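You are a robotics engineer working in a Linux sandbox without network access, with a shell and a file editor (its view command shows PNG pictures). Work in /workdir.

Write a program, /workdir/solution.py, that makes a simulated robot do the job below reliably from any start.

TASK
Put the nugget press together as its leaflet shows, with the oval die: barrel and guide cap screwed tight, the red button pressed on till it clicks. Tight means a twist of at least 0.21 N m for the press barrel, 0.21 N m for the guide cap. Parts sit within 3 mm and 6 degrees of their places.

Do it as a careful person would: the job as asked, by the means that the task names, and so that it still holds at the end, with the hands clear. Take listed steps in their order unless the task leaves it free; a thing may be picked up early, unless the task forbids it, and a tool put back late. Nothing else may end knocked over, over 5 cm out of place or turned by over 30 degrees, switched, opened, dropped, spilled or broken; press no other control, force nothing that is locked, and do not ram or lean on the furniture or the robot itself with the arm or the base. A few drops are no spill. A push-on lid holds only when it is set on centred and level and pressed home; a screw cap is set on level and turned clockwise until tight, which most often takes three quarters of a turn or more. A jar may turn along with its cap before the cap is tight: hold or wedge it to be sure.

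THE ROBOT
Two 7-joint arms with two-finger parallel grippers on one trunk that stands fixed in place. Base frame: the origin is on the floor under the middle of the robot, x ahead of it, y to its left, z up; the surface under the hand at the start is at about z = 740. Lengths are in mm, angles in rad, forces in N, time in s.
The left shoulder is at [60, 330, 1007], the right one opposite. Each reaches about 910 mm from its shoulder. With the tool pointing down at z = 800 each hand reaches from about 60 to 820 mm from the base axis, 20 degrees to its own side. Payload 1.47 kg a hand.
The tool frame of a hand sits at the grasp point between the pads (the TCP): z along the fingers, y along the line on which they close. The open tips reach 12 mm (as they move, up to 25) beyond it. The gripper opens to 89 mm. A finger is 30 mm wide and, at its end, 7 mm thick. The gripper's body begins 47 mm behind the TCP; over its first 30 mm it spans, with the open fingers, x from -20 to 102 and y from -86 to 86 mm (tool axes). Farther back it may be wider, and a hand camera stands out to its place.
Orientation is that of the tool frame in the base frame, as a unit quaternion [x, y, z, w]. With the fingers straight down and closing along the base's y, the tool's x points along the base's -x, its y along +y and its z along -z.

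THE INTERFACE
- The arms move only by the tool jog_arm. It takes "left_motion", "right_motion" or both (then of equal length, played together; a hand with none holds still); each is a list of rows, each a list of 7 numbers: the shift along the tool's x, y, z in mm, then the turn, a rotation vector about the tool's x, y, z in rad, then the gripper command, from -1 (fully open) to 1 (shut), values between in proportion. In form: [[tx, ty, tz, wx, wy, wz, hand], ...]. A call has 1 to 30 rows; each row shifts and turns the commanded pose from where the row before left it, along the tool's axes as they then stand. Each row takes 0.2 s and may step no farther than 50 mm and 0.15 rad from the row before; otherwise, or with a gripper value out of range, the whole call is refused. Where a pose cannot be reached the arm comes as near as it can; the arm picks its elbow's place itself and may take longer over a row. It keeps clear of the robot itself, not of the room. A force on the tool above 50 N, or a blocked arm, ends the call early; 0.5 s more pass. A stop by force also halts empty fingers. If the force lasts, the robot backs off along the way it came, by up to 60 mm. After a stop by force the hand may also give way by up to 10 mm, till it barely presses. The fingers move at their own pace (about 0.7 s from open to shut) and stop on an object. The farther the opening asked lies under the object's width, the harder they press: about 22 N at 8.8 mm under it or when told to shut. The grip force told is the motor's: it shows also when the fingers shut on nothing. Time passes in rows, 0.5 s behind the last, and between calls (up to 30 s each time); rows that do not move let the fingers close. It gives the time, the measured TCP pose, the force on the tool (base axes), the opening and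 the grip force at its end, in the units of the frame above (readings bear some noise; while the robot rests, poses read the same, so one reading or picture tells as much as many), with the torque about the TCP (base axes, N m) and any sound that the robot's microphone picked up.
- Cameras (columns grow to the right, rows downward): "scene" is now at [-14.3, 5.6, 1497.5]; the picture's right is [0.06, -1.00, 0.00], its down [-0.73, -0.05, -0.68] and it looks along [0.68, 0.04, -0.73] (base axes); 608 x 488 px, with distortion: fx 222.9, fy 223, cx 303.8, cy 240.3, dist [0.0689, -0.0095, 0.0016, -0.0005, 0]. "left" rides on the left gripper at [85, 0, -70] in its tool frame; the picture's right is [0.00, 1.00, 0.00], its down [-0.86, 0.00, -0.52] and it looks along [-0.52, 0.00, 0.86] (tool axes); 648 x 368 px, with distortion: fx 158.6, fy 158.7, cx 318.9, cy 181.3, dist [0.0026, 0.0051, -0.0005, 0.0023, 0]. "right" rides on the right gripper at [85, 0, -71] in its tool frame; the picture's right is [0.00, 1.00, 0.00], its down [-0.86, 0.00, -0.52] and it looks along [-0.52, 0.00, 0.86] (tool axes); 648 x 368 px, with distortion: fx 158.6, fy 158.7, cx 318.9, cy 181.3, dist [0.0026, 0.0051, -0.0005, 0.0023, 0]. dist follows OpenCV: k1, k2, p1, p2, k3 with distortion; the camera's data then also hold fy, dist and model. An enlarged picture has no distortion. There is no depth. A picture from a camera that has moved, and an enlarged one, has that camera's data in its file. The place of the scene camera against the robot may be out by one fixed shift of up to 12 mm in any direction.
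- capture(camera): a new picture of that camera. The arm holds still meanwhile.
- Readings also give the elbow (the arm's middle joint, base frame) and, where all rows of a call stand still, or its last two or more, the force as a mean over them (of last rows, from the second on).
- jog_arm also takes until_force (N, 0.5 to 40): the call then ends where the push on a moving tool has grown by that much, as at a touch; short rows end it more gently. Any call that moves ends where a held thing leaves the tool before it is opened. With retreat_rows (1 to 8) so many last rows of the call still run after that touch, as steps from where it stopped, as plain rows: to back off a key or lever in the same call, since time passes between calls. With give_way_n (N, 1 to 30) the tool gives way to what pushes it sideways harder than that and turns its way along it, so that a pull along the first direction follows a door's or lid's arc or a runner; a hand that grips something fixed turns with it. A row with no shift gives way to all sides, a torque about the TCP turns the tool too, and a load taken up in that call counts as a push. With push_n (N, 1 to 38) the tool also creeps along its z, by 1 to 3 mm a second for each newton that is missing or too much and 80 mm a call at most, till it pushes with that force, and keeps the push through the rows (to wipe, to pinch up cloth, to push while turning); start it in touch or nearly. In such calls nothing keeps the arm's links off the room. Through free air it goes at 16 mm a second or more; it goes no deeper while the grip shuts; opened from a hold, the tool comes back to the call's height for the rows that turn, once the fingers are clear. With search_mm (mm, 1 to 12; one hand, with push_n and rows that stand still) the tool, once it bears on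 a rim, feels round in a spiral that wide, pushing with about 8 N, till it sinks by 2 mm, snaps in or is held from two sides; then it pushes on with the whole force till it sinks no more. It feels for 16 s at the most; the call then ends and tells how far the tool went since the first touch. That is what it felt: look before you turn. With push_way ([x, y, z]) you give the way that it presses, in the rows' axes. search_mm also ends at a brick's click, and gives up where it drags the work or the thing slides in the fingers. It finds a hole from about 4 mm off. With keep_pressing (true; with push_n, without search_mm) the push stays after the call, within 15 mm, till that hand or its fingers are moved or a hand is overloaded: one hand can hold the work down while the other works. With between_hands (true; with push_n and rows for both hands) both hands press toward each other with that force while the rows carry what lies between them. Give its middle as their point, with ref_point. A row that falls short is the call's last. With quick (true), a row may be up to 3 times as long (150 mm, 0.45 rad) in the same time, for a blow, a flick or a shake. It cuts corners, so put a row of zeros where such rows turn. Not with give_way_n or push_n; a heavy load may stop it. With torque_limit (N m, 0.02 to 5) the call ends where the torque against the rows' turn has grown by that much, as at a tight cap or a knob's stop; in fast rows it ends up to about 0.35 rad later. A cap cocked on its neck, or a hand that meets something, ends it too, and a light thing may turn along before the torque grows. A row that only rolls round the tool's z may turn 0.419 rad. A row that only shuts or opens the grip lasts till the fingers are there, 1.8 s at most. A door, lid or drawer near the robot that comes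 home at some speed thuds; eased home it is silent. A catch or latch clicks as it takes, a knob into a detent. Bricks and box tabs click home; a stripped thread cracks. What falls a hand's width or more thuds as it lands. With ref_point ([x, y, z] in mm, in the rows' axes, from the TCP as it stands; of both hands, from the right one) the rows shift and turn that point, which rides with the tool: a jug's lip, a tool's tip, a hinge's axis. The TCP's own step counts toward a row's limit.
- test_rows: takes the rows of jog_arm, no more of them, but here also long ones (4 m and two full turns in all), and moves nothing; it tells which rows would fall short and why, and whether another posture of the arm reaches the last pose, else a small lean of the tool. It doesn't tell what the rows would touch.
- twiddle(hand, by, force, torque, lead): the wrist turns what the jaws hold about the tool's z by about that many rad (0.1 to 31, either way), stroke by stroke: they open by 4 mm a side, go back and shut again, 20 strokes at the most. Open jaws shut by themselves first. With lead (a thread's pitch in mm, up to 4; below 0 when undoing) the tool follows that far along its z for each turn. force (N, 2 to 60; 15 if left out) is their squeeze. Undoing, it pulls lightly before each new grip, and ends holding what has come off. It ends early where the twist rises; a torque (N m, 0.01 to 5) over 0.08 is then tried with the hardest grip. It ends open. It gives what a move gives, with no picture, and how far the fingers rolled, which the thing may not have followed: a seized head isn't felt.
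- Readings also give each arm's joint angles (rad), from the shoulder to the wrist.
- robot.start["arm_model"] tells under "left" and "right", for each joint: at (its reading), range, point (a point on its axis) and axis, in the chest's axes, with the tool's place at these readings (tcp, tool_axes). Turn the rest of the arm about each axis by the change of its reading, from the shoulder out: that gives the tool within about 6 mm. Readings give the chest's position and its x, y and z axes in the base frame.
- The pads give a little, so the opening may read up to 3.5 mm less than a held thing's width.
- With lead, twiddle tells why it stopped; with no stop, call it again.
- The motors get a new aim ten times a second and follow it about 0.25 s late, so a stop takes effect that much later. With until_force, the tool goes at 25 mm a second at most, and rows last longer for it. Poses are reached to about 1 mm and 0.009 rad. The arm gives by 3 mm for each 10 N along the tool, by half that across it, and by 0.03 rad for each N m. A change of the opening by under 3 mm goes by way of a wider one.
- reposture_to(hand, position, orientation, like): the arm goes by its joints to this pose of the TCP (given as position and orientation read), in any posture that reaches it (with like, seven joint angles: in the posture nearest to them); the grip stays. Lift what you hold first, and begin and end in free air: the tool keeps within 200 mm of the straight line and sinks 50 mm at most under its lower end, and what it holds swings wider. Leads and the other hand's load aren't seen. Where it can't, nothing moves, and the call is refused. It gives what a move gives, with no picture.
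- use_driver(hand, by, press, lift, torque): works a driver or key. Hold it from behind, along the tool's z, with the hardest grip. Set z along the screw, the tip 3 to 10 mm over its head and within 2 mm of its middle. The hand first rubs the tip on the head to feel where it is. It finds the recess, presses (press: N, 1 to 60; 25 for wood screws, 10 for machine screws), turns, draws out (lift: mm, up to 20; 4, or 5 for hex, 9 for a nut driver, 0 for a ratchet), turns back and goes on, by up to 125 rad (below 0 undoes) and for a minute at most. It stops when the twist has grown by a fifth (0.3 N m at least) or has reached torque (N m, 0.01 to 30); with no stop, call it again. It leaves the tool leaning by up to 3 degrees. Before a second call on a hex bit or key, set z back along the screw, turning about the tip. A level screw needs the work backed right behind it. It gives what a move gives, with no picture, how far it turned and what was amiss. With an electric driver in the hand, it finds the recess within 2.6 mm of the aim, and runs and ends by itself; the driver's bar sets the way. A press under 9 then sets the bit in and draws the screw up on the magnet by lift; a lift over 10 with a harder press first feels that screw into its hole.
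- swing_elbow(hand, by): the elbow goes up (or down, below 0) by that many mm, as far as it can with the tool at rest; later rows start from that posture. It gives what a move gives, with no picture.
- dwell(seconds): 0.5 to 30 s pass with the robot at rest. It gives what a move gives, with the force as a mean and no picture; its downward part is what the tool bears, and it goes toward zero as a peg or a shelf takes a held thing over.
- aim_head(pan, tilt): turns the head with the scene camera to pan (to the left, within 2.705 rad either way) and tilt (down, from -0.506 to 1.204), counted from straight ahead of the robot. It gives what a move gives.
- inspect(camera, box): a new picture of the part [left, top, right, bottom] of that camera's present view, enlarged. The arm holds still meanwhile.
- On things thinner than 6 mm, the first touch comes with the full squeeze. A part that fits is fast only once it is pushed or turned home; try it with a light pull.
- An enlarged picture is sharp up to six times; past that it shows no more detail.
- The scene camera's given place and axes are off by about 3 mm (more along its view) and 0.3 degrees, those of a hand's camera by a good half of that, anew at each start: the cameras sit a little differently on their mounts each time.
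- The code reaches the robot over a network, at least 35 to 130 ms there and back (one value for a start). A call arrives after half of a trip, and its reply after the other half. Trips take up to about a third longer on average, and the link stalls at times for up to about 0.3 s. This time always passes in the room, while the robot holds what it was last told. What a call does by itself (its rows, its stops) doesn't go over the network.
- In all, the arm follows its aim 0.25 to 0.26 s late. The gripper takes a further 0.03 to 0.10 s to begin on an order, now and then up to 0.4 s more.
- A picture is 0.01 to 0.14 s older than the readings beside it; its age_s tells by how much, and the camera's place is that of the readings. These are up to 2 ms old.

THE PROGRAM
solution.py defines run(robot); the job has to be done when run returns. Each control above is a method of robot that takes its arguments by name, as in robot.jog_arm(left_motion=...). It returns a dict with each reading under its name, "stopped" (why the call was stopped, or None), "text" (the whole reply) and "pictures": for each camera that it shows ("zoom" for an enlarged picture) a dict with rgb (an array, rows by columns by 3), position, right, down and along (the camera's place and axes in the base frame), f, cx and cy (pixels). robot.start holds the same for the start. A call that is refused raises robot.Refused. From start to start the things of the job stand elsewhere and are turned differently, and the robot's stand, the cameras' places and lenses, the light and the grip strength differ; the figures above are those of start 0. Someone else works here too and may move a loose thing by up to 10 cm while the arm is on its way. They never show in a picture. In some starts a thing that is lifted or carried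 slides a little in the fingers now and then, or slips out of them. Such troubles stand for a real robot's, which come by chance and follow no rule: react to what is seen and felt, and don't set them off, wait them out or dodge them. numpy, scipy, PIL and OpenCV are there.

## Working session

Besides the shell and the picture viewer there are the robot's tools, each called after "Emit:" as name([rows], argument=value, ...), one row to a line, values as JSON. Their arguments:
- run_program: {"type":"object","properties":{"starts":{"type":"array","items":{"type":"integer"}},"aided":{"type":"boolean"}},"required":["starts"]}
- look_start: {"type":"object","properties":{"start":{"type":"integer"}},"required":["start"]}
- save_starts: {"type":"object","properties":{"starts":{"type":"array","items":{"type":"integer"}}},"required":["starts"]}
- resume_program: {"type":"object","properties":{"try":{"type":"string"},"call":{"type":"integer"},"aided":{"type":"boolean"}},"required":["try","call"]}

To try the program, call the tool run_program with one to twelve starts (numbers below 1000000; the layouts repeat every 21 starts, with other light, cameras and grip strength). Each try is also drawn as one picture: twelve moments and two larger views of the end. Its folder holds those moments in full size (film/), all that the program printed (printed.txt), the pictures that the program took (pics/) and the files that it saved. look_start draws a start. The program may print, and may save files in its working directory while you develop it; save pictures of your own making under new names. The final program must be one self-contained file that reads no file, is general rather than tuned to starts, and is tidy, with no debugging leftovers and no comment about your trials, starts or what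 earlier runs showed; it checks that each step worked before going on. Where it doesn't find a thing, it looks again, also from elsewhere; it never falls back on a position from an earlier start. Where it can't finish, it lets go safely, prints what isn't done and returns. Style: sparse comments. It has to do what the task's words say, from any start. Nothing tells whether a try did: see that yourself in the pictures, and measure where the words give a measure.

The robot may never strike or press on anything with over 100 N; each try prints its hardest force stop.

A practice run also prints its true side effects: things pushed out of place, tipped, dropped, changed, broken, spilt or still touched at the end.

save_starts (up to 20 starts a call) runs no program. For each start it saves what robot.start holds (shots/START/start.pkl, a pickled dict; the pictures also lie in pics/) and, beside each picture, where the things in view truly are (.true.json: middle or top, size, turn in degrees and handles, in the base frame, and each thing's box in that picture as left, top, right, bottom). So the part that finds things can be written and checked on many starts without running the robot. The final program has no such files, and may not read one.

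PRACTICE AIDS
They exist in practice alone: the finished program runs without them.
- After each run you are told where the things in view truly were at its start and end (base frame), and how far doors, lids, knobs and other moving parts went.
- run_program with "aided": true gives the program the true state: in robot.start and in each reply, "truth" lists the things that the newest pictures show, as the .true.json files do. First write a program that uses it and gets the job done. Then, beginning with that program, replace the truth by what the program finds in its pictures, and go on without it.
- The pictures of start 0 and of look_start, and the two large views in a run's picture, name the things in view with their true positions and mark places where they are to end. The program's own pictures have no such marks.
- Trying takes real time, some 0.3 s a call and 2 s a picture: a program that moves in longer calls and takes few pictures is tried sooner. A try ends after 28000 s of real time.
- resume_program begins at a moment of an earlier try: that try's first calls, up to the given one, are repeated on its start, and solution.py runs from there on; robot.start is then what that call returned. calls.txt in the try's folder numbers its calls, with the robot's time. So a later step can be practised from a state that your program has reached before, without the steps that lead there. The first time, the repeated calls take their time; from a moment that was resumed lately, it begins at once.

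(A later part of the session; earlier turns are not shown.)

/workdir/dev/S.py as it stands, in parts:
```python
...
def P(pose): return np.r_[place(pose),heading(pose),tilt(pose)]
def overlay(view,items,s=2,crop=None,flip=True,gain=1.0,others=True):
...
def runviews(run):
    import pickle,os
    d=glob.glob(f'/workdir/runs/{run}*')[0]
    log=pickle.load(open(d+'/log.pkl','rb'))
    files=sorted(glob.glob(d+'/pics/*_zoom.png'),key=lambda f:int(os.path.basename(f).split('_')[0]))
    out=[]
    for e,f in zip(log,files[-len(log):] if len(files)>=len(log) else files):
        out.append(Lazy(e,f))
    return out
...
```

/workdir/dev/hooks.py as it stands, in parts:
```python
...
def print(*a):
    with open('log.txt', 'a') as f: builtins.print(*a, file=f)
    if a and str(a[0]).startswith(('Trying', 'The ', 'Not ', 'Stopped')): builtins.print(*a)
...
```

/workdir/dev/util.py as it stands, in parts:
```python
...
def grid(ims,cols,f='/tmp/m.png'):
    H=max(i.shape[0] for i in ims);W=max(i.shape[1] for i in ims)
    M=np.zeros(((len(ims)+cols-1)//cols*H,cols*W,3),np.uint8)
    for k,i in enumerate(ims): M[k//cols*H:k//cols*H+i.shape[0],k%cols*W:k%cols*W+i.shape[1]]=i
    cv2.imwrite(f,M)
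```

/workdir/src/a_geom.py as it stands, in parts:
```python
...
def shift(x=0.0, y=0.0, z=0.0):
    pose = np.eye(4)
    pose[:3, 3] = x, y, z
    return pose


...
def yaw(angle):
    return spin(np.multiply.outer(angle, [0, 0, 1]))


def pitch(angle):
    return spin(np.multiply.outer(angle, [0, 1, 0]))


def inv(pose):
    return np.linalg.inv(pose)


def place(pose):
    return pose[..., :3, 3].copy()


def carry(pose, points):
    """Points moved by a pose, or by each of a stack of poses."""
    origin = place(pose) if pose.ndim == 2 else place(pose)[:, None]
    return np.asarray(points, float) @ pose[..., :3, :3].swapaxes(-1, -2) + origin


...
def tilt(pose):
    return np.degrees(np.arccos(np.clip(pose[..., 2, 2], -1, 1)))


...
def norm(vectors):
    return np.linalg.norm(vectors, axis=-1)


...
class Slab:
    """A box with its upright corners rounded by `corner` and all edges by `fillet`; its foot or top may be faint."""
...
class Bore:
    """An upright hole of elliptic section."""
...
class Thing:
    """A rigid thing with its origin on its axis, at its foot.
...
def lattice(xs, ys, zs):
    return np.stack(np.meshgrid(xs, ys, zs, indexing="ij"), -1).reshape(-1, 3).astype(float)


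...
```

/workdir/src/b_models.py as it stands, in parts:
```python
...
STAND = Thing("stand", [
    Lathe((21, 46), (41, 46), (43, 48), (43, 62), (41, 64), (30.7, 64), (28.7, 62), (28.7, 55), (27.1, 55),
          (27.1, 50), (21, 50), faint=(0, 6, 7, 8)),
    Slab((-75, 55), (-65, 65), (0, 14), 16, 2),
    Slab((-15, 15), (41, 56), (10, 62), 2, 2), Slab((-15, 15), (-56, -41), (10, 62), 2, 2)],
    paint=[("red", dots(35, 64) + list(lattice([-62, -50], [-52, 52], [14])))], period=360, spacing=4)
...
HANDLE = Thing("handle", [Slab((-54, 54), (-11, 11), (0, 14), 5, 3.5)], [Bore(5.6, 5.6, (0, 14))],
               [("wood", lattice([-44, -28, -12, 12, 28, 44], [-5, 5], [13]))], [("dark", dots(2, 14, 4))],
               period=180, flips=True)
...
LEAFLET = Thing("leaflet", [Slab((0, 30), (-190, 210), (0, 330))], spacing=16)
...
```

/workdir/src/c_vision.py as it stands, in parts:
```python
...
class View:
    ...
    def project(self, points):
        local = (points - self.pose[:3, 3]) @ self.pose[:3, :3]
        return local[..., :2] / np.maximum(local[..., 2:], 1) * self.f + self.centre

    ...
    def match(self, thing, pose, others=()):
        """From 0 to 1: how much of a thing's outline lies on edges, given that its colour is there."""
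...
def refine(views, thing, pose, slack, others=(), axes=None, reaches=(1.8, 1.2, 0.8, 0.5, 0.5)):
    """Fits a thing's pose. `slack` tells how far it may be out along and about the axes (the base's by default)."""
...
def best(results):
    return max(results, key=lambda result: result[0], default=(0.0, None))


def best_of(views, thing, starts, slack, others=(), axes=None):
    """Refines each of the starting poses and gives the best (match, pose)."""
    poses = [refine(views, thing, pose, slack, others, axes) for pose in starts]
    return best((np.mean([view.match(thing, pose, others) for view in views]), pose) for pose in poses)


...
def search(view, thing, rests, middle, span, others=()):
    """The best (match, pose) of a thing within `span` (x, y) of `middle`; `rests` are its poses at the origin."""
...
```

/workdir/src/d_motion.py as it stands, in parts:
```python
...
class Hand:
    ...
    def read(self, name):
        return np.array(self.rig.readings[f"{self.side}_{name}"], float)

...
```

View /tmp/m.png

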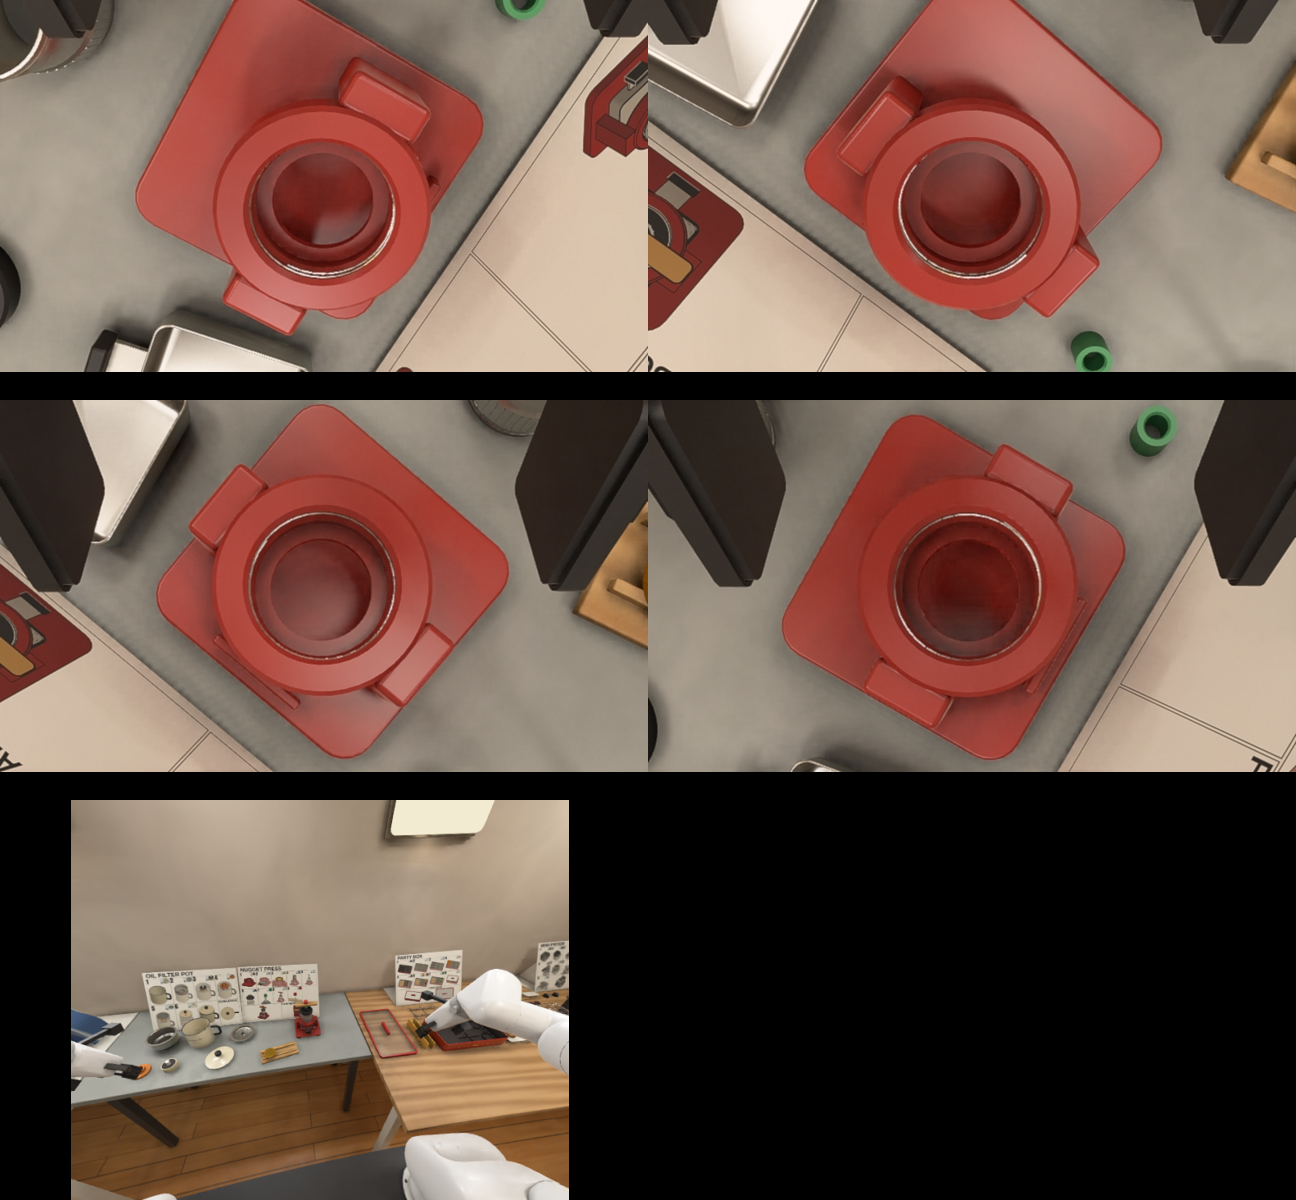

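```bash
cd /workdir && cat > /tmp/t.py <<'EOF'
import sys; sys.path.insert(0,'/workdir/dev')
from S import *
from scipy.optimize import minimize
ims=[]
data=[]
for run in ('020_start4','020_start5','020_start8','020_start10','020_start11','019_start6'):
    Ls=runviews(run); st=dict((t.name,p) for t,p in Ls[12].things)['stand']
    mount=[x for x in Ls if x.camera=='scene'][-1].e['mount']
    v=Ls[0].v; v.pose=v.carrier@mount
    hv=[]
    for l in Ls[3:11]:
        if l.camera!='scene':
            l.v.pose=l.v.carrier@[x for x in Ls if x.camera==l.camera][-1].e['mount']; hv.append(l.v)
    data.append((run,st,v,hv))
for W in (424,427,430):
  T=Thing('l',[Slab((0,2),(-W/2,W/2),(0,300))],spacing=6,period=360)
  for run,st,v,hv in data:
    res=[]
    for lean in (24,28,32,36):
        m,p=search(v,T,[yaw(a)@pitch(lean)@shift(z=0)+np.pad([[0],[0],[740]],((0,1),(3,0))) for a in np.arange(-4,4.1,1)],place(st)+[84,0,0],(24,24),[(STAND,st)])
        res.append((m,p))
    m,p=best(res)
    p=refine([v],T,p,[5,5,0,0,3,3],[(STAND,st)])
    print(W,run,round(m,2),round(v.match(T,p,[(STAND,st)]),2),P(inv(st)@p))
    if W==427: ims.append(overlay(v,[(T,p),(STAND,st)],1))
grid(ims,3)
EOF
time python /tmp/t.py
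```

```text
424 020_start4 0.31 0.33 [79.5  -6.78  0.07 -1.91 36.05]
424 020_start5 0.53 0.53 [79.94 -2.26  1.19  0.14 36.76]
424 020_start8 0.46 0.46 [92.58 -8.71  1.26  0.26 36.81]
424 020_start10 0.58 0.58 [84.71 -3.09  1.5   0.17 36.96]
424 020_start11 0.58 0.58 [83.32  1.48  1.58 -0.21 37.01]
424 019_start6 0.48 0.48 [80.23  1.61  1.72  1.43 37.09]
427 020_start4 0.31 0.32 [82.31  5.15 -0.07 -2.74 35.96]
427 020_start5 0.53 0.53 [79.9   8.63  1.2   0.14 36.77]
427 020_start8 0.46 0.46 [92.63 -9.67  1.22  0.26 36.78]
427 020_start10 0.58 0.58 [84.49 -0.17  1.71  0.17 37.09]
427 020_start11 0.58 0.58 [83.22 -2.73  1.66 -0.21 37.05]
427 019_start6 0.48 0.48 [80.29 -1.53  1.73  1.43 37.1 ]
430 020_start4 0.33 0.33 [80.11  8.78 -0.02 -1.91 35.98]
430 020_start5 0.53 0.53 [79.85 -4.95  1.27  0.15 36.81]
430 020_start8 0.46 0.46 [92.73 -2.28  1.09  0.26 36.7 ]
430 020_start10 0.58 0.58 [84.61  4.36  1.59  0.17 37.01]
430 020_start11 0.58 0.58 [83.22 -2.7   1.66 -0.21 37.06]
430 019_start6 0.48 0.48 [80.23 -1.83  1.8   1.43 37.15]
real	1m14.646s
user	1m13.319s
sys	0m1.350s
```

View /tmp/m.png

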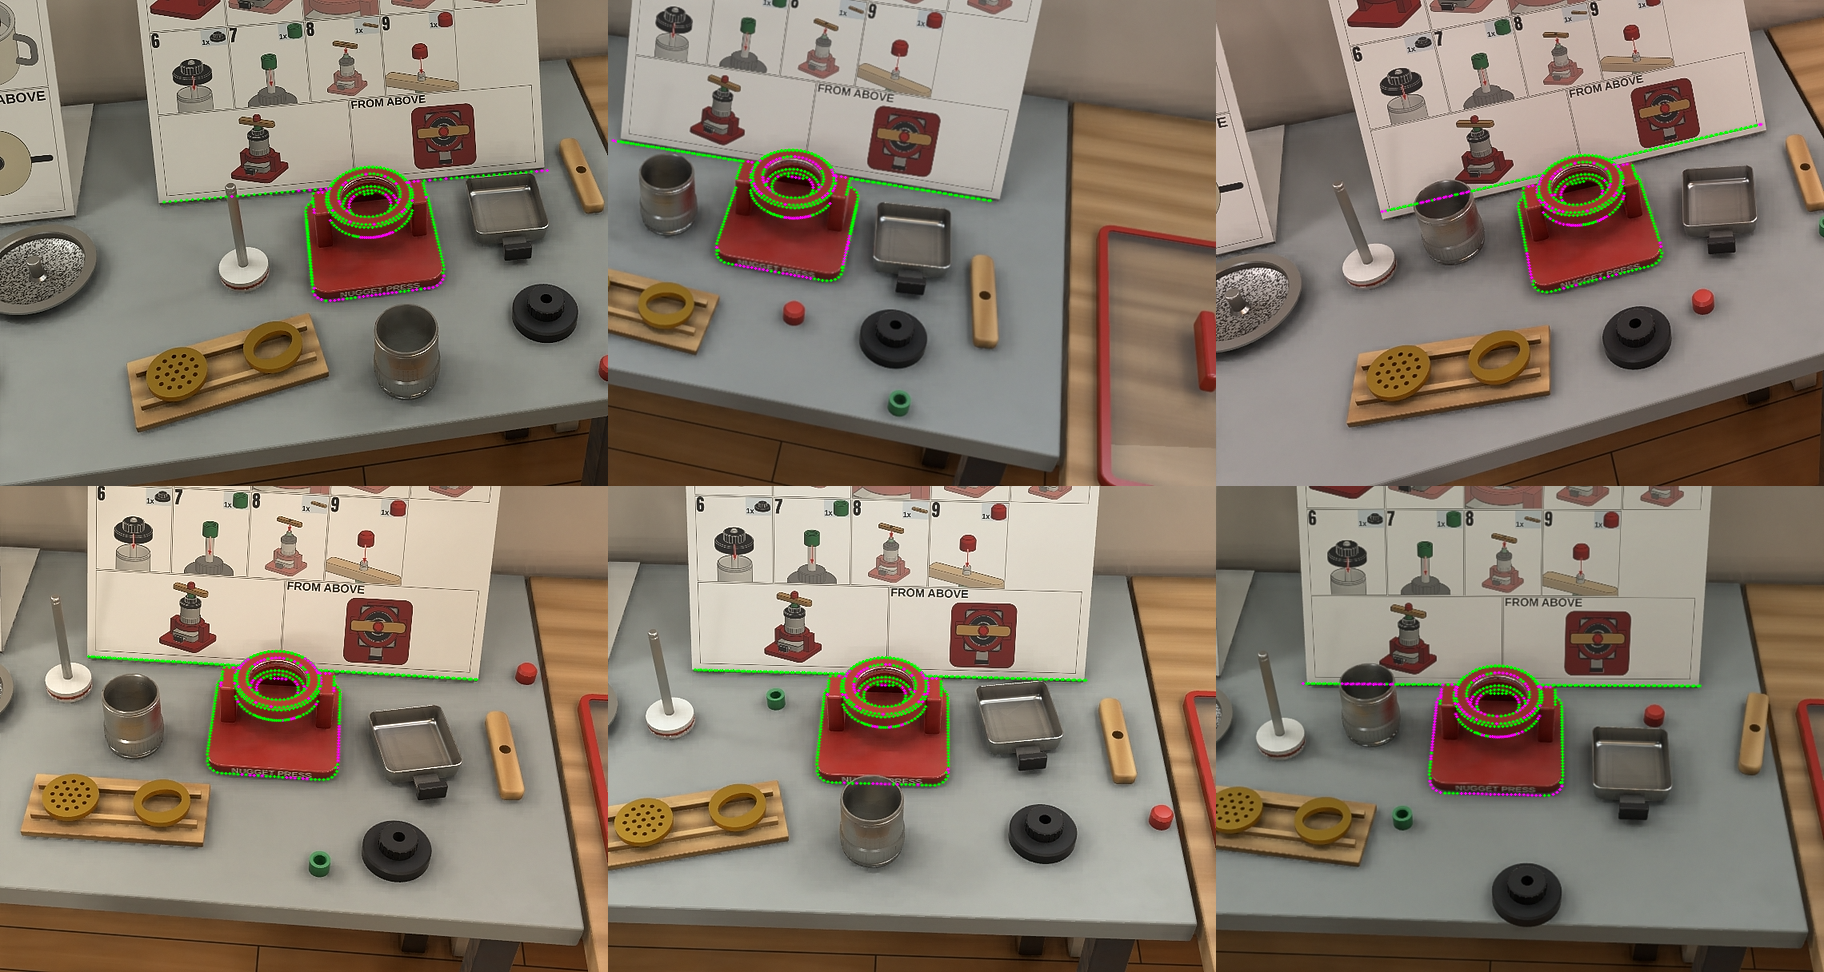

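```bash
cd /workdir && cat > /tmp/t.py <<'EOF'
import sys; sys.path.insert(0,'/workdir/dev')
from S import *
ims=[]
data=[]
for run in ('020_start4','020_start5','020_start8','020_start10','020_start11','019_start6'):
    Ls=runviews(run); st=dict((t.name,p) for t,p in Ls[12].things)['stand']
    mount=[x for x in Ls if x.camera=='scene'][-1].e['mount']
    v=Ls[0].v; v.pose=v.carrier@mount
    data.append((run,st,v))
for W in (422,427,432):
  T=Thing('l',[Slab((0,300),(-W/2,W/2),(-2,0),faint=(0,))],spacing=6,period=360)
  for run,st,v in data:
    res=[]
    for lean in (26,30,34):
        m,p=search(v,T,[shift(z=740)@yaw(a)@pitch(lean-90) for a in np.arange(-3,3.1,1)],place(st)+[84,0,0],(18,18),[(STAND,st)])
        res.append((m,p))
    m,p=best(res)
    p=refine([v],T,p,[5,5,3,0,3,3],[(STAND,st)],reaches=(3,2,1.5,1,.7))
    print(W,run,round(m,2),round(v.match(T,p,[(STAND,st)]),2),P(inv(st)@p))
    if W==427: ims.append(overlay(v,[(T,p),(STAND,st)],1))
grid(ims,3)
EOF
time python /tmp/t.py
```

```text
422 020_start4 0.47 0.46 [79.63  8.69  0.42 -1.96 60.17]
422 020_start5 0.38 0.3 [87.88 -2.84 -4.59  0.01 59.47]
422 020_start8 0.43 0.43 [ 93.16 -16.23   0.9    0.27  60.23]
422 020_start10 0.47 0.48 [88.29 -4.03 -1.6   0.15 59.83]
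422 020_start11 0.42 0.33 [88.58 -3.55 -3.82 -0.43 59.32]
422 019_start6 0.39 0.47 [84.06 -2.46 -1.63  1.38 59.79]
427 020_start4 0.49 0.49 [94.9   7.9   1.19 -1.92 60.09]
427 020_start5 0.46 0.46 [81.87  0.32 -0.42  0.13 60.29]
427 020_start8 0.43 0.45 [ 77.   -10.35   0.57   0.23  60.31]
427 020_start10 0.39 0.5 [81.68  0.1   4.36  0.14 60.23]
427 020_start11 0.44 0.43 [82.24  1.04  1.09 -0.8  60.01]
427 019_start6 0.34 0.34 [82.74 -5.39 -0.34  1.38 59.88]
432 020_start4 0.38 0.34 [105.37   7.28  -5.49  -1.99  59.91]
432 020_start5 0.38 0.44 [98.11  1.77  0.47  0.04 61.27]
432 020_start8 0.44 0.44 [ 91.23 -10.93  -0.2    0.25  60.28]
432 020_start10 0.44 0.34 [90.23  0.6  -3.96  0.   59.41]
432 020_start11 0.4 0.35 [92.99  0.68 -5.03 -0.35 59.65]
432 019_start6 0.33 0.33 [82.18 -8.05  0.23  1.38 59.8 ]
real	0m54.346s
user	0m53.922s
sys	0m0.539s
```

```bash
cd /workdir && cat > /tmp/t.py <<'EOF'
import sys; sys.path.insert(0,'/workdir/dev')
from S import *
ims=[]
for run in ('020_start4','020_start11'):
    Ls=runviews(run); st=dict((t.name,p) for t,p in Ls[12].things)['stand']
    mount=[x for x in Ls if x.camera=='scene'][-1].e['mount']
    for l in Ls[1:3]:
        v=l.v; v.pose=v.carrier@mount
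        fr=st@shift(84)@pitch(-60)
        g=lattice(np.arange(110,-30,-.5),np.arange(240,-240,-.5),[0])
        uv=v.project(carry(fr,g)).reshape(280,960,2).astype(np.float32)
        im=cv2.remap(v.rgb[:,:,::-1].astype(np.uint8),uv,None,cv2.INTER_CUBIC)
        im=cv2.resize(im,None,fx=2,fy=2)
        for y in range(-240,241,10): cv2.line(im,(int((240-y)*4),550),(int((240-y)*4),540 if y%50 else 525),(0,255,255))
        for x in range(-30,111,10): cv2.line(im,(950,int((110-x)*4)),(960 if x%50 else 975,int((110-x)*4)),(0,255,255))
        ims.append(im[200:])
cv2.imwrite('/tmp/m.png',np.vstack(ims))
EOF
time python /tmp/t.py
```

```text
real	0m1.162s
user	0m1.559s
sys	0m0.188s
```

View /tmp/m.png

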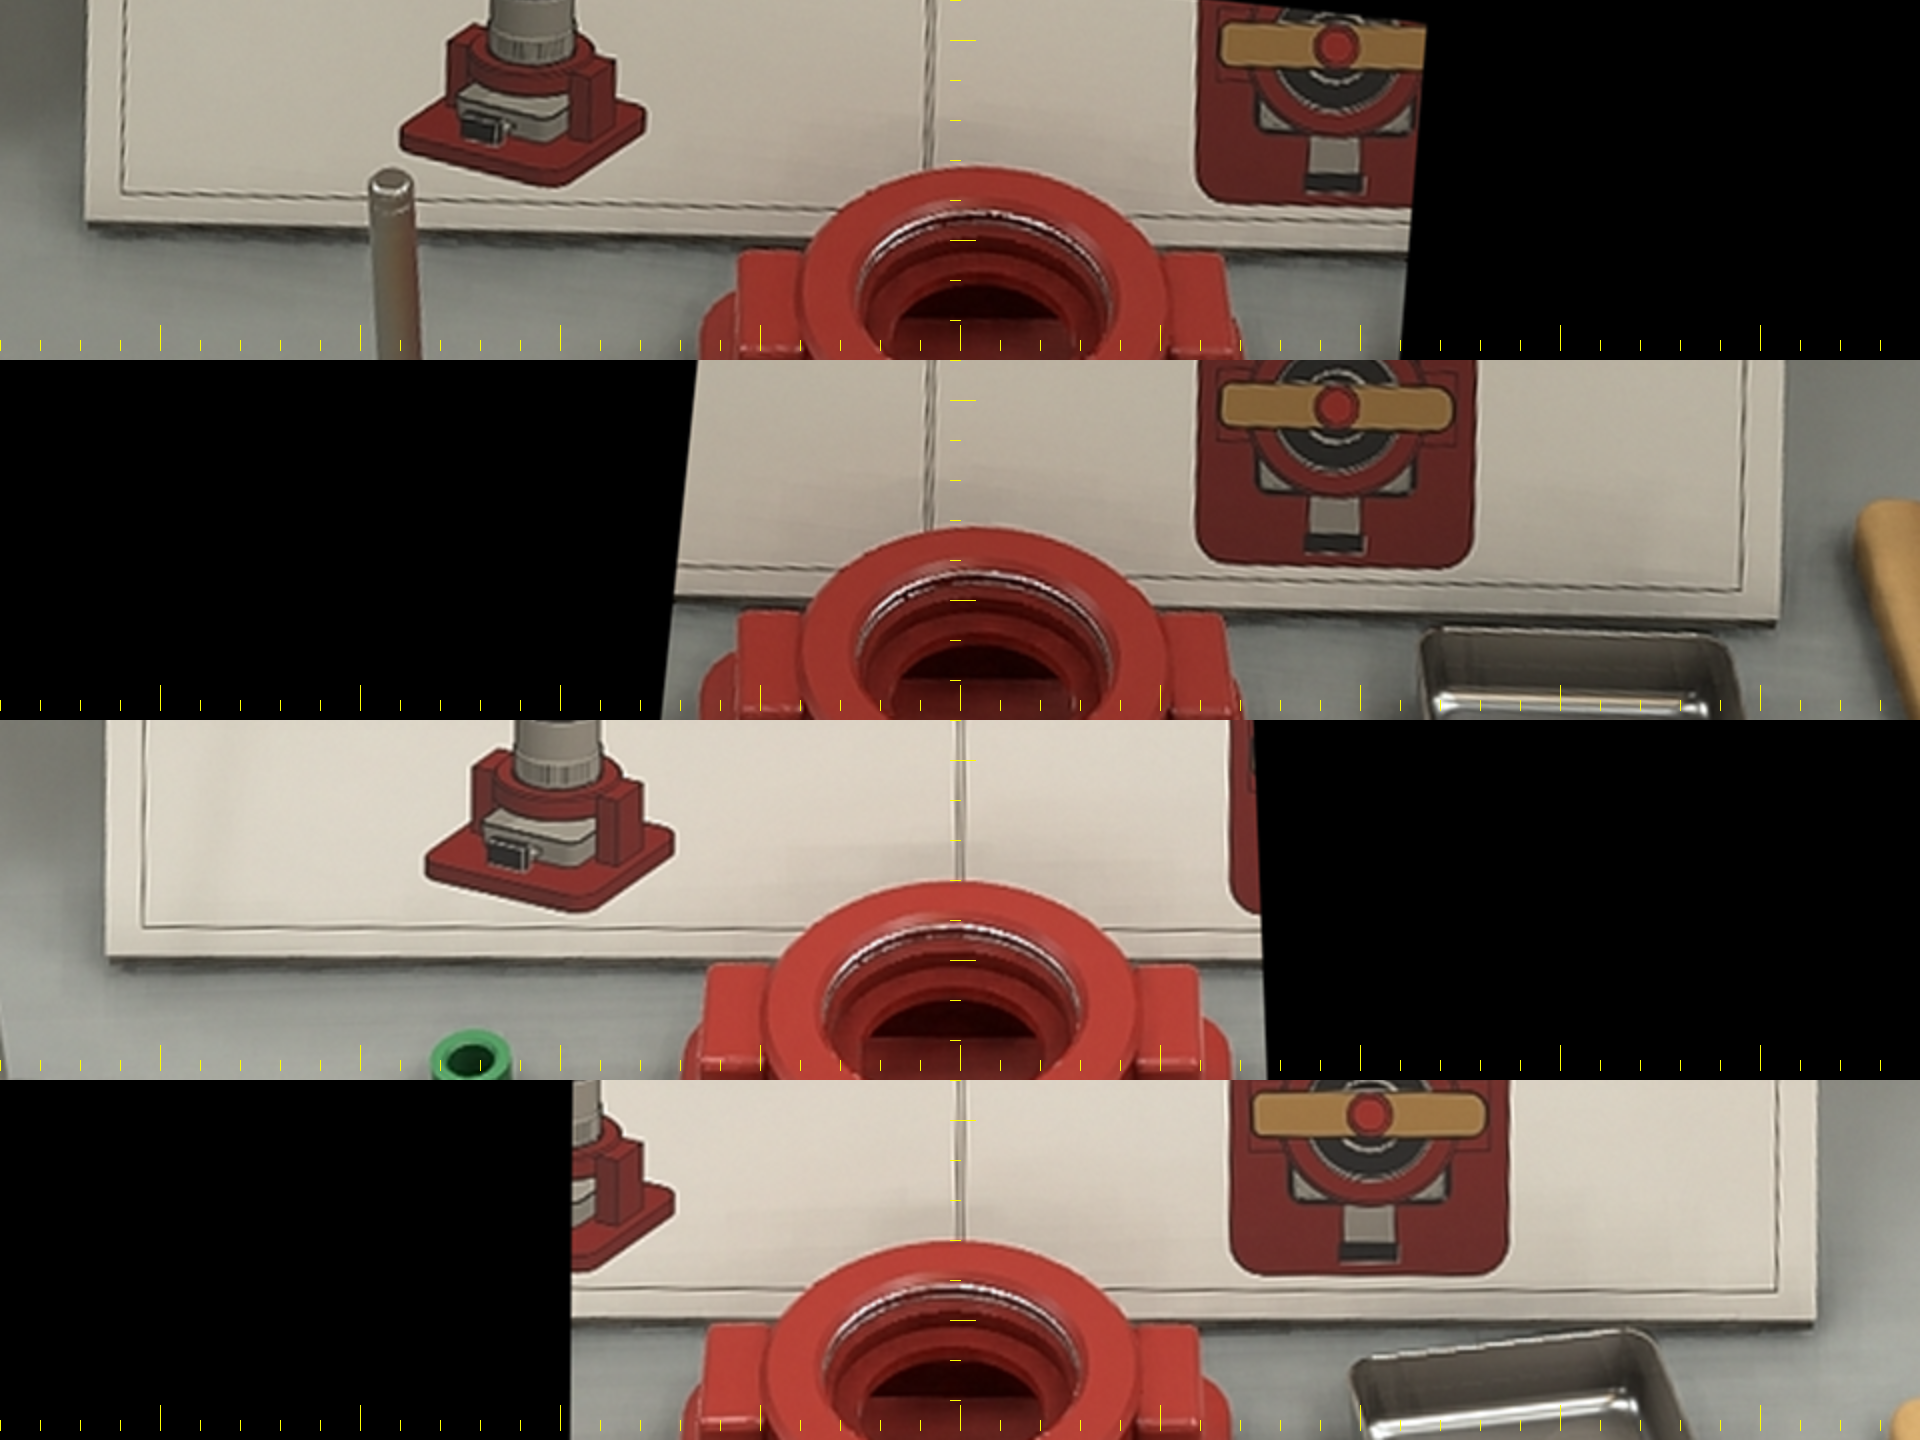

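```bash
cd /workdir && sed -i "s#d=glob.glob(f'/workdir/runs/{run}\*')\[0\]#d=f'/workdir/runs/{run}'#" dev/S.py && cat > /tmp/t.py <<'EOF'
import sys; sys.path.insert(0,'/workdir/dev')
from S import *
ims=[]
for run in ('020_start10','020_start5','020_start11','020_start8','019_start6'):
    Ls=runviews(run)
    txt=open(f'runs/{run}/log.txt').read()
    import re
    for m in list(re.finditer(r'examine handle ([\d.]+) \[(.*?)\] \[(\d+)\].*\n(.*)',txt))[:3]:
        n=int(m.group(3)); print(run,m.group(0))
        if float(m.group(1))<.5: continue
        vs=[l for l in Ls if l.n<=n][-2:]
        th=dict(vs[-1].things); others=[(t,p) for t,p in th.items() if t is not HANDLE]
        v=[float(x) for x in m.group(2).split()]
        pose=shift(*v[:3])@yaw(v[3])
        for dz in (893,896):
            p0=pose.copy(); p0[2,3]=dz
            mm,p=best_of([l.v for l in vs],HANDLE,[p0],[2,2,2,2,2,5],others); print('    ',dz,round(mm,2),P(p))
        if len(ims)<4:
            p0=pose.copy(); p0[2,3]=893
            ims+= [overlay(l.v,[(HANDLE,p0)],1.5) for l in vs]
grid(ims,2)
EOF
python /tmp/t.py
```

```text
020_start10 examine handle 0.29 [722.4   1.7 875.3 111.4  72.1] [476] cpu 471
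      true press handle [723.0, 31.0, 900.0] 90.0 0 [893.0, 907.0]
020_start10 examine handle 0.71 [722.   30.8 896.4  89.5   1.2] [482] cpu 485
      true press handle [723.0, 31.0, 900.0] 90.0 0 [893.0, 907.0]
     893 0.54 [722.44  30.77 894.24  89.7    1.2 ]
     896 0.72 [721.97  30.78 896.34  89.51   1.06]
020_start10 examine handle 0.69 [722.5  30.5 893.8  91.    0.1] [511] cpu 487
      true press handle [722.0, 30.0, 900.0] 91.0 0 [893.0, 907.0]
     893 0.66 [722.45  30.52 893.88  91.03   0.31]
     896 0.45 [722.39  30.7  895.89  90.99   1.43]
020_start5 examine handle 0.69 [722.7 129.9 893.9  89.9   0.5] [449] cpu 159
      true press handle [723.0, 130.0, 900.0] -90.0 0 [893.0, 907.0]
     893 0.67 [722.7  129.93 893.93  89.9    0.68]
     896 0.48 [722.59 130.22 896.65  89.85   1.04]
020_start5 examine handle 0.68 [721.8 130.3 895.8  89.8   1. ] [519] cpu 273
      true press handle [723.0, 130.0, 900.0] -90.0 0 [893.0, 907.0]
     893 0.65 [721.94 130.43 895.44  89.89   0.72]
     896 0.69 [721.75 130.26 896.11  89.66   0.41]
020_start5 examine handle 0.54 [722.6 130.2 893.7  90.1   1.4] [542] cpu 421
      true press handle [722.0, 130.0, 900.0] -90.0 0 [893.0, 907.0]
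     893 0.52 [722.59 130.2  893.78  90.14   0.67]
     896 0.38 [722.2  130.4  895.45  90.06   1.25]
020_start11 examine handle 0.72 [723.   30.  894.1  90.4   0.5] [487] cpu 303
      true press handle [723.0, 30.0, 900.0] 90.0 0 [893.0, 907.0]
     893 0.72 [723.02  29.98 894.07  90.41   0.48]
     896 0.7 [723.    30.16 894.33  90.49   0.87]
020_start11 examine handle 0.68 [723.   30.7 894.7  90.1   1.3] [542] cpu 341
      true press handle [723.0, 30.0, 900.0] 90.0 0 [893.0, 907.0]
     893 0.69 [723.02  30.84 894.61  90.08   1.33]
     896 0.65 [722.98  30.3  895.1   90.12   1.17]
020_start8 examine handle 0.66 [722.4 -69.6 895.5  89.7   1.1] [588] cpu 535
      true press handle [723.0, -70.0, 900.0] 90.0 0 [893.0, 907.0]
     893 0.59 [722.7  -69.6  894.32  89.95   0.49]
     896 0.68 [722.25 -69.52 895.55  89.48   1.28]
020_start8 examine handle 0.69 [722.1 -69.8 894.4  89.9   0.4] [619] cpu 537
      true press handle [723.0, -70.0, 900.0] 90.0 0 [893.0, 907.0]
     893 0.73 [722.13 -69.77 894.14  90.04   0.38]
     896 0.72 [721.6  -69.58 895.49  89.56   1.15]
020_start8 examine handle 0.61 [723.2 -69.8 893.6  90.    0.5] [671] cpu 567
      true press handle [723.0, -70.0, 900.0] 90.0 0 [893.0, 907.0]
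     893 0.62 [723.18 -69.93 893.66  90.09   0.54]
     896 0.41 [722.75 -70.15 895.64  89.92   0.28]
019_start6 examine handle 0.71 [722.9  30.7 894.   90.    0.6] [525] cpu 211
      true press handle [723.0, 31.0, 900.0] -90.0 0 [893.0, 907.0]
     893 0.7 [722.92  30.71 893.99  90.03   0.46]
     896 0.62 [722.56  31.04 894.88  90.06   1.57]
019_start6 examine handle 0.69 [722.3  30.6 894.9  90.3   1.3] [586] cpu 243
      true press handle [723.0, 30.0, 900.0] -90.0 0 [893.0, 907.0]
     893 0.7 [722.28  30.78 894.92  90.21   0.93]
     896 0.71 [722.2   30.86 895.2   90.05   1.07]
```

View /tmp/m.png

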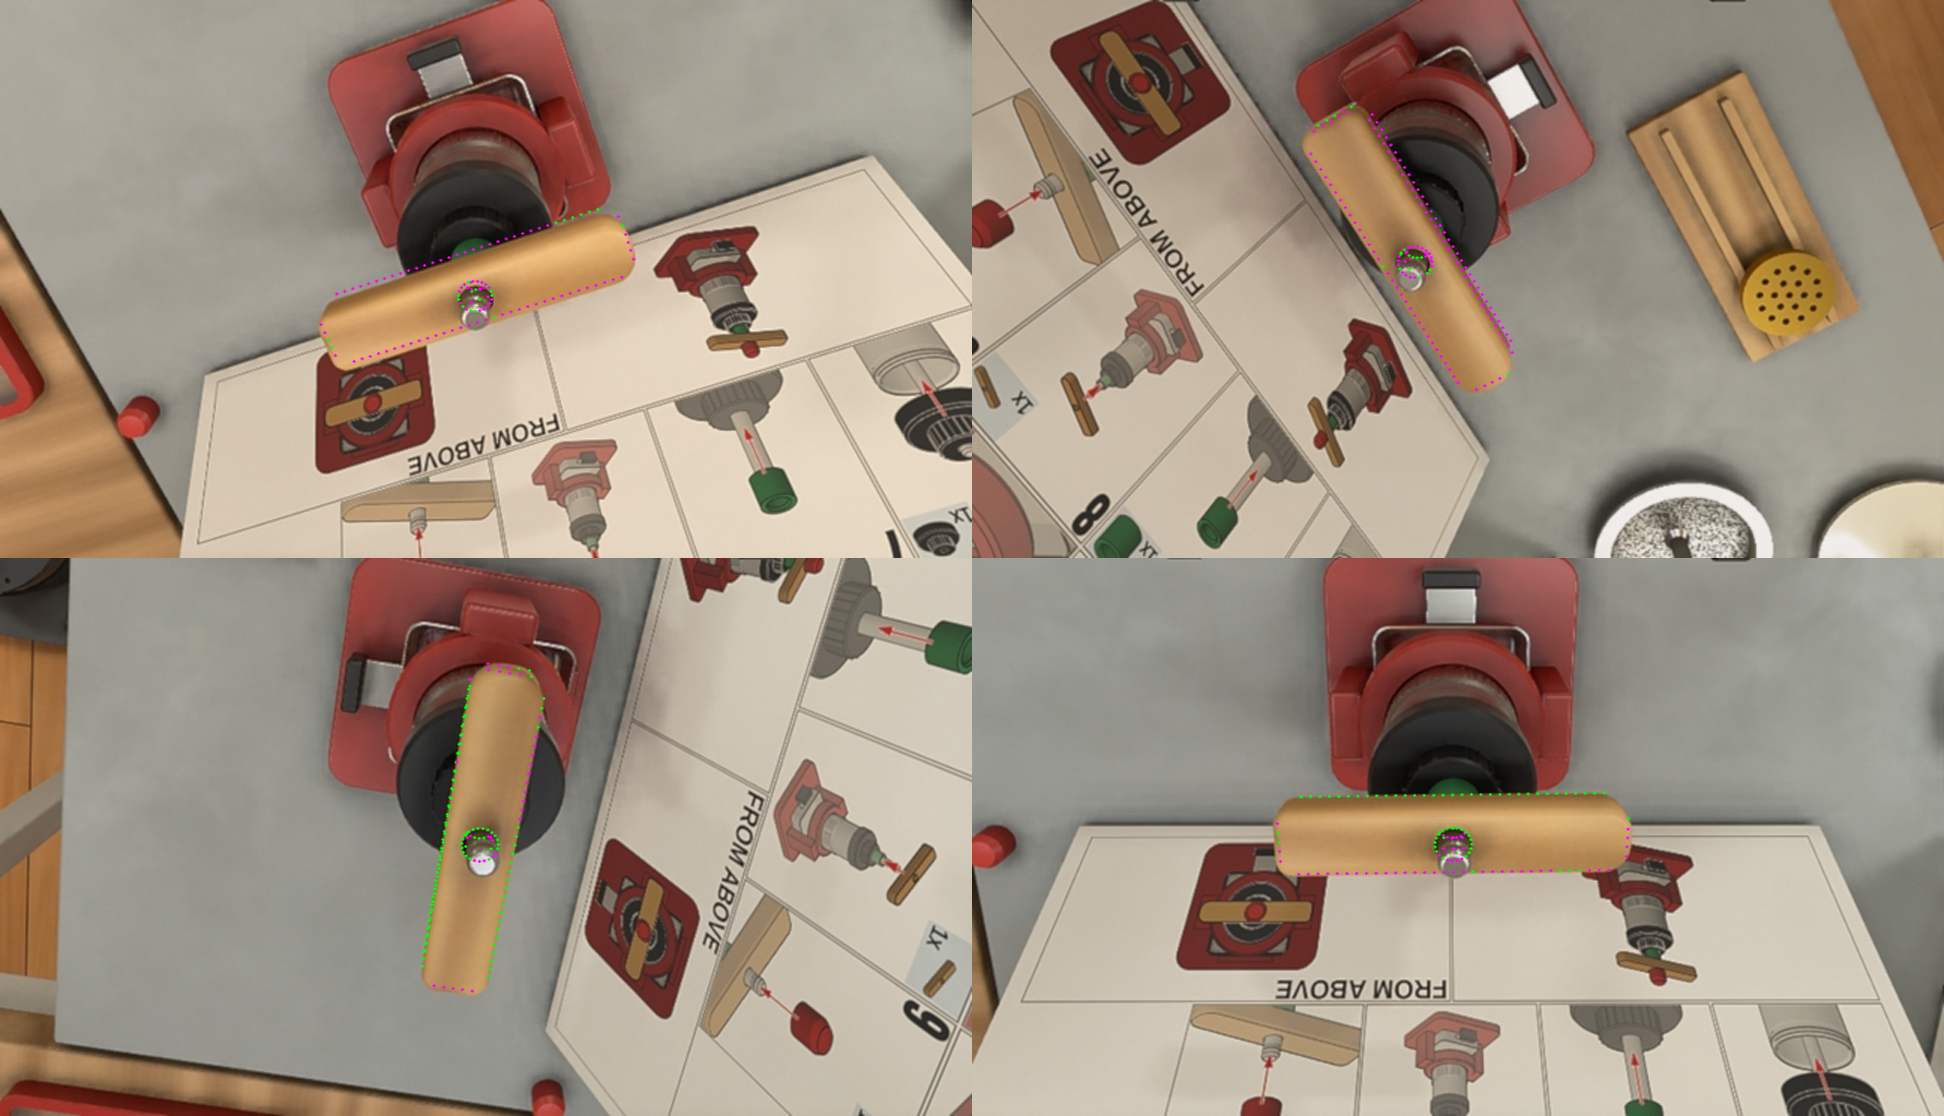

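```bash
cd /workdir && cat > /tmp/t.py <<'EOF'
import sys; sys.path.insert(0,'/workdir/dev')
from S import *
import re
sets=[]
for run in ('020_start10','020_start5','020_start11','020_start8','019_start6','020_start4'):
    Ls=runviews(run)
    txt=open(f'runs/{run}/log.txt').read()
    for m in list(re.finditer(r'examine handle ([\d.]+) \[(.*?)\] \[(\d+)\].*\n(.*)',txt))[:3]:
        n=int(m.group(3)); v=[float(x) for x in m.group(2).split()]
        if float(m.group(1))<.6 or v[2]<880: continue
        vs=[l for l in Ls if l.n<=n][-2:]
        others=[(t,p) for t,p in vs[-1].things if t is not HANDLE and t is not LEAFLET]
        sets.append(([l.v for l in vs],shift(723,dict(others)[STAND][1,3],893)@yaw(v[3]),others))
    for l in Ls:
        th=dict(l.things)
        if l.camera!='scene' and HANDLE in th and not l.e['load'] and th[HANDLE][2,3]<741 and norm(l.e['point']-carry(th[HANDLE],HANDLE.middle))<3 and tilt(th[HANDLE])<.1:
            sets.append(([l.v],th[HANDLE],[(t,p) for t,p in th.items() if t is not HANDLE and t is not LEAFLET]))
print(len(sets))
def score(L,W,c,f,free=False):
    T=Thing("handle", [Slab((-L, L), (-W, W), (0, 14), c, f)], [Bore(5.6, 5.6, (0, 14))],HANDLE.paint,period=180)
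    out=[]
    for vs,pose,others in sets:
        p=refine(vs,T,pose,[3,3,0,1,1,3] if len(vs)>1 else [3,3,0,0,0,3],others,reaches=(3,1.8,1,.6))
        if free and len(vs)>1: p=refine(vs,T,p,[2,2,2,2,2,5],others); out.append(p[2,3])
        elif not free: out.append(np.mean([v.match(T,p,others) for v in vs]))
    return np.array(out)
x=[54,11,5,3.5]; b=score(*x).mean(); print(x,b)
for it in range(2):
  for i,st in enumerate((.5,.3,1,.7)):
    for sg in (1,-1):
        while True:
            y=list(x); y[i]+=sg*st; s=score(*y).mean()
            if s<=b: break
            x,b=y,s; print(x,round(b,3))
print(score(*x)); print(score(*x,free=True))
EOF
time python /tmp/t.py
```

```text
24
[54, 11, 5, 3.5] 0.5307482626910011
[54, 11.3, 5, 3.5] 0.557
[54, 11.3, 6, 3.5] 0.56
[54, 11.3, 7, 3.5] 0.562
[53.5, 11.3, 7, 3.5] 0.566
[0.51 0.77 0.13 0.68 0.78 0.46 0.13 0.63 0.72 0.46 0.13 0.7  0.66 0.72 0.71 0.14 0.7  0.69 0.58 0.6  0.62 0.73 0.65 0.67]
[894.56 893.22 893.35 894.93 893.51 894.18 893.23 893.07 892.28 893.63 893.92 893.2 ]
real	1m30.124s
user	1m28.990s
sys	0m0.889s
```

```bash
cd /workdir && cat > /tmp/t.py <<'EOF'
import sys; sys.path.insert(0,'/workdir/dev')
from S import *
import re
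T=Thing("handle", [Slab((-53.8, 53.8), (-11.3, 11.3), (0, 14), 6.5, 3.5)], [Bore(5.6, 5.6, (0, 14))],HANDLE.paint,period=180)
for run in ('020_start10','020_start5','020_start11','020_start8','019_start6','020_start4'):
    Ls=runviews(run)
    txt=open(f'runs/{run}/log.txt').read()
    for m in list(re.finditer(r'examine handle ([\d.]+) \[(.*?)\] \[(\d+)\].*\n(.*)',txt))[:3]:
        n=int(m.group(3)); v=[float(x) for x in m.group(2).split()]
        if float(m.group(1))<.6 or v[2]<880: continue
        vs=[l for l in Ls if l.n<=n][-2:]
        others=[(t,p) for t,p in vs[-1].things if t is not HANDLE and t is not LEAFLET]
        st=dict(others)[STAND]; h0=st@shift(z=153)@yaw(v[3])
        print(run,n,v)
        for l in vs:
            ps=refine([l.v],STAND,st,[3,3,0,0,0,0],[o for o in others if o[0] is not STAND]+[(T,h0)],reaches=(3,1.8,1,.6))
            ph=refine([l.v],T,h0,[3,3,0,0,0,2],others,reaches=(3,2,1.8,1,.6))
            print('   ',l.camera,'eye',place(l.v.pose)-place(h0),'stand',(place(ps)-place(st))[:2],round(l.v.match(STAND,ps,[o for o in others if o[0] is not STAND]+[(T,h0)]),2),'handle',(place(ph)-place(h0))[:2],round(l.v.match(T,ph,others),2))
EOF
time python /tmp/t.py
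```

```text
020_start10 482 [722.0, 30.8, 896.4, 89.5, 1.2]
    right eye [-110.02   43.26  214.66] stand [ 0.42 -0.43] 0.67 handle [0.92 0.19] 0.7
    right eye [-64.96 -83.12 214.87] stand [-0.4   0.24] 0.68 handle [0.21 0.7 ] 0.63
020_start10 511 [722.5, 30.5, 893.8, 91.0, 0.1]
    left eye [-20.32 102.92 197.11] stand [0.14 0.18] 0.65 handle [-0.28 -0.17] 0.81
    left eye [-104.9    -2.28  198.53] stand [-0.21  0.12] 0.61 handle [-0.13  0.14] 0.77
020_start5 449 [722.7, 129.9, 893.9, 89.9, 0.5]
    left eye [-18.96 104.35 196.26] stand [ 0.17 -0.15] 0.67 handle [-0.21 -0.37] 0.8
    left eye [-105.54    0.01  196.12] stand [ 0.26 -0.18] 0.62 handle [ 0.  -0.2] 0.76
020_start5 519 [721.8, 130.3, 895.8, 89.8, 1.0]
    left eye [-99.8  -36.18 196.54] stand [ 0.35 -0.01] 0.64 handle [ 0.34 -0.34] 0.71
    left eye [-51.88  90.67 196.51] stand [-0.42 -0.45] 0.69 handle [-0.34 -0.08] 0.62
020_start11 487 [723.0, 30.0, 894.1, 90.4, 0.5]
    right eye [ -18.47 -103.05  200.23] stand [-0.54  0.2 ] 0.67 handle [ 0.04 -0.11] 0.83
    right eye [-105.14   -0.16  200.69] stand [-0.38  0.32] 0.6 handle [ 0.4  -0.35] 0.79
020_start11 542 [723.0, 30.7, 894.7, 90.1, 1.3]
    left eye [-106.55   -2.11  195.79] stand [0.07 0.01] 0.62 handle [ 0.83 -0.47] 0.73
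    left eye [-18.  104.9 194.8] stand [-0.33 -0.55] 0.69 handle [ 0.13 -0.14] 0.75
020_start8 588 [722.4, -69.6, 895.5, 89.7, 1.1]
    right eye [-81.32 -68.55 198.28] stand [-0.29  0.08] 0.69 handle [ 0.36 -0.03] 0.73
    right eye [-80.06  68.83 197.82] stand [-0.07  0.07] 0.69 handle [ 0.73 -0.27] 0.72
020_start8 619 [722.1, -69.8, 894.4, 89.9, 0.4]
    right eye [-80.57 -66.15 198.71] stand [-0.25 -0.01] 0.71 handle [-0.2  -0.27] 0.71
    right eye [-81.68  66.06 198.36] stand [-0.13  0.46] 0.71 handle [-0.13 -0.34] 0.71
020_start8 671 [723.2, -69.8, 893.6, 90.0, 0.5]
    left eye [-95.75 -39.03 199.72] stand [-0.37  0.  ] 0.69 handle [ 0.56 -0.52] 0.74
    left eye [-55.    88.03 199.59] stand [ 0.28 -0.13] 0.72 handle [ 0.76 -0.24] 0.67
019_start6 525 [722.9, 30.7, 894.0, 90.0, 0.6]
    right eye [-49.01 -86.3  196.38] stand [-0.2 -0. ] 0.67 handle [0.2  0.71] 0.67
    right eye [-99.19  31.47 194.05] stand [ 0.2  -0.23] 0.72 handle [0.42 0.35] 0.74
019_start6 586 [722.3, 30.6, 894.9, 90.3, 1.3]
    right eye [-96.76  33.96 193.7 ] stand [-0.26 -0.05] 0.71 handle [ 0.28 -0.12] 0.65
    right eye [-51.66 -90.02 197.04] stand [-0.64  0.25] 0.59 handle [-0.1  -0.08] 0.54
020_start4 580 [721.0, -67.9, 897.1, 89.6, 1.0]
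    right eye [-83.78 -68.75 198.29] stand [-0.07  0.28] 0.68 handle [-0.22  0.67] 0.76
    right eye [-80.92  69.55 198.84] stand [0.09 0.5 ] 0.68 handle [-0.15  0.66] 0.73
real	0m16.029s
user	0m15.933s
sys	0m0.312s
```

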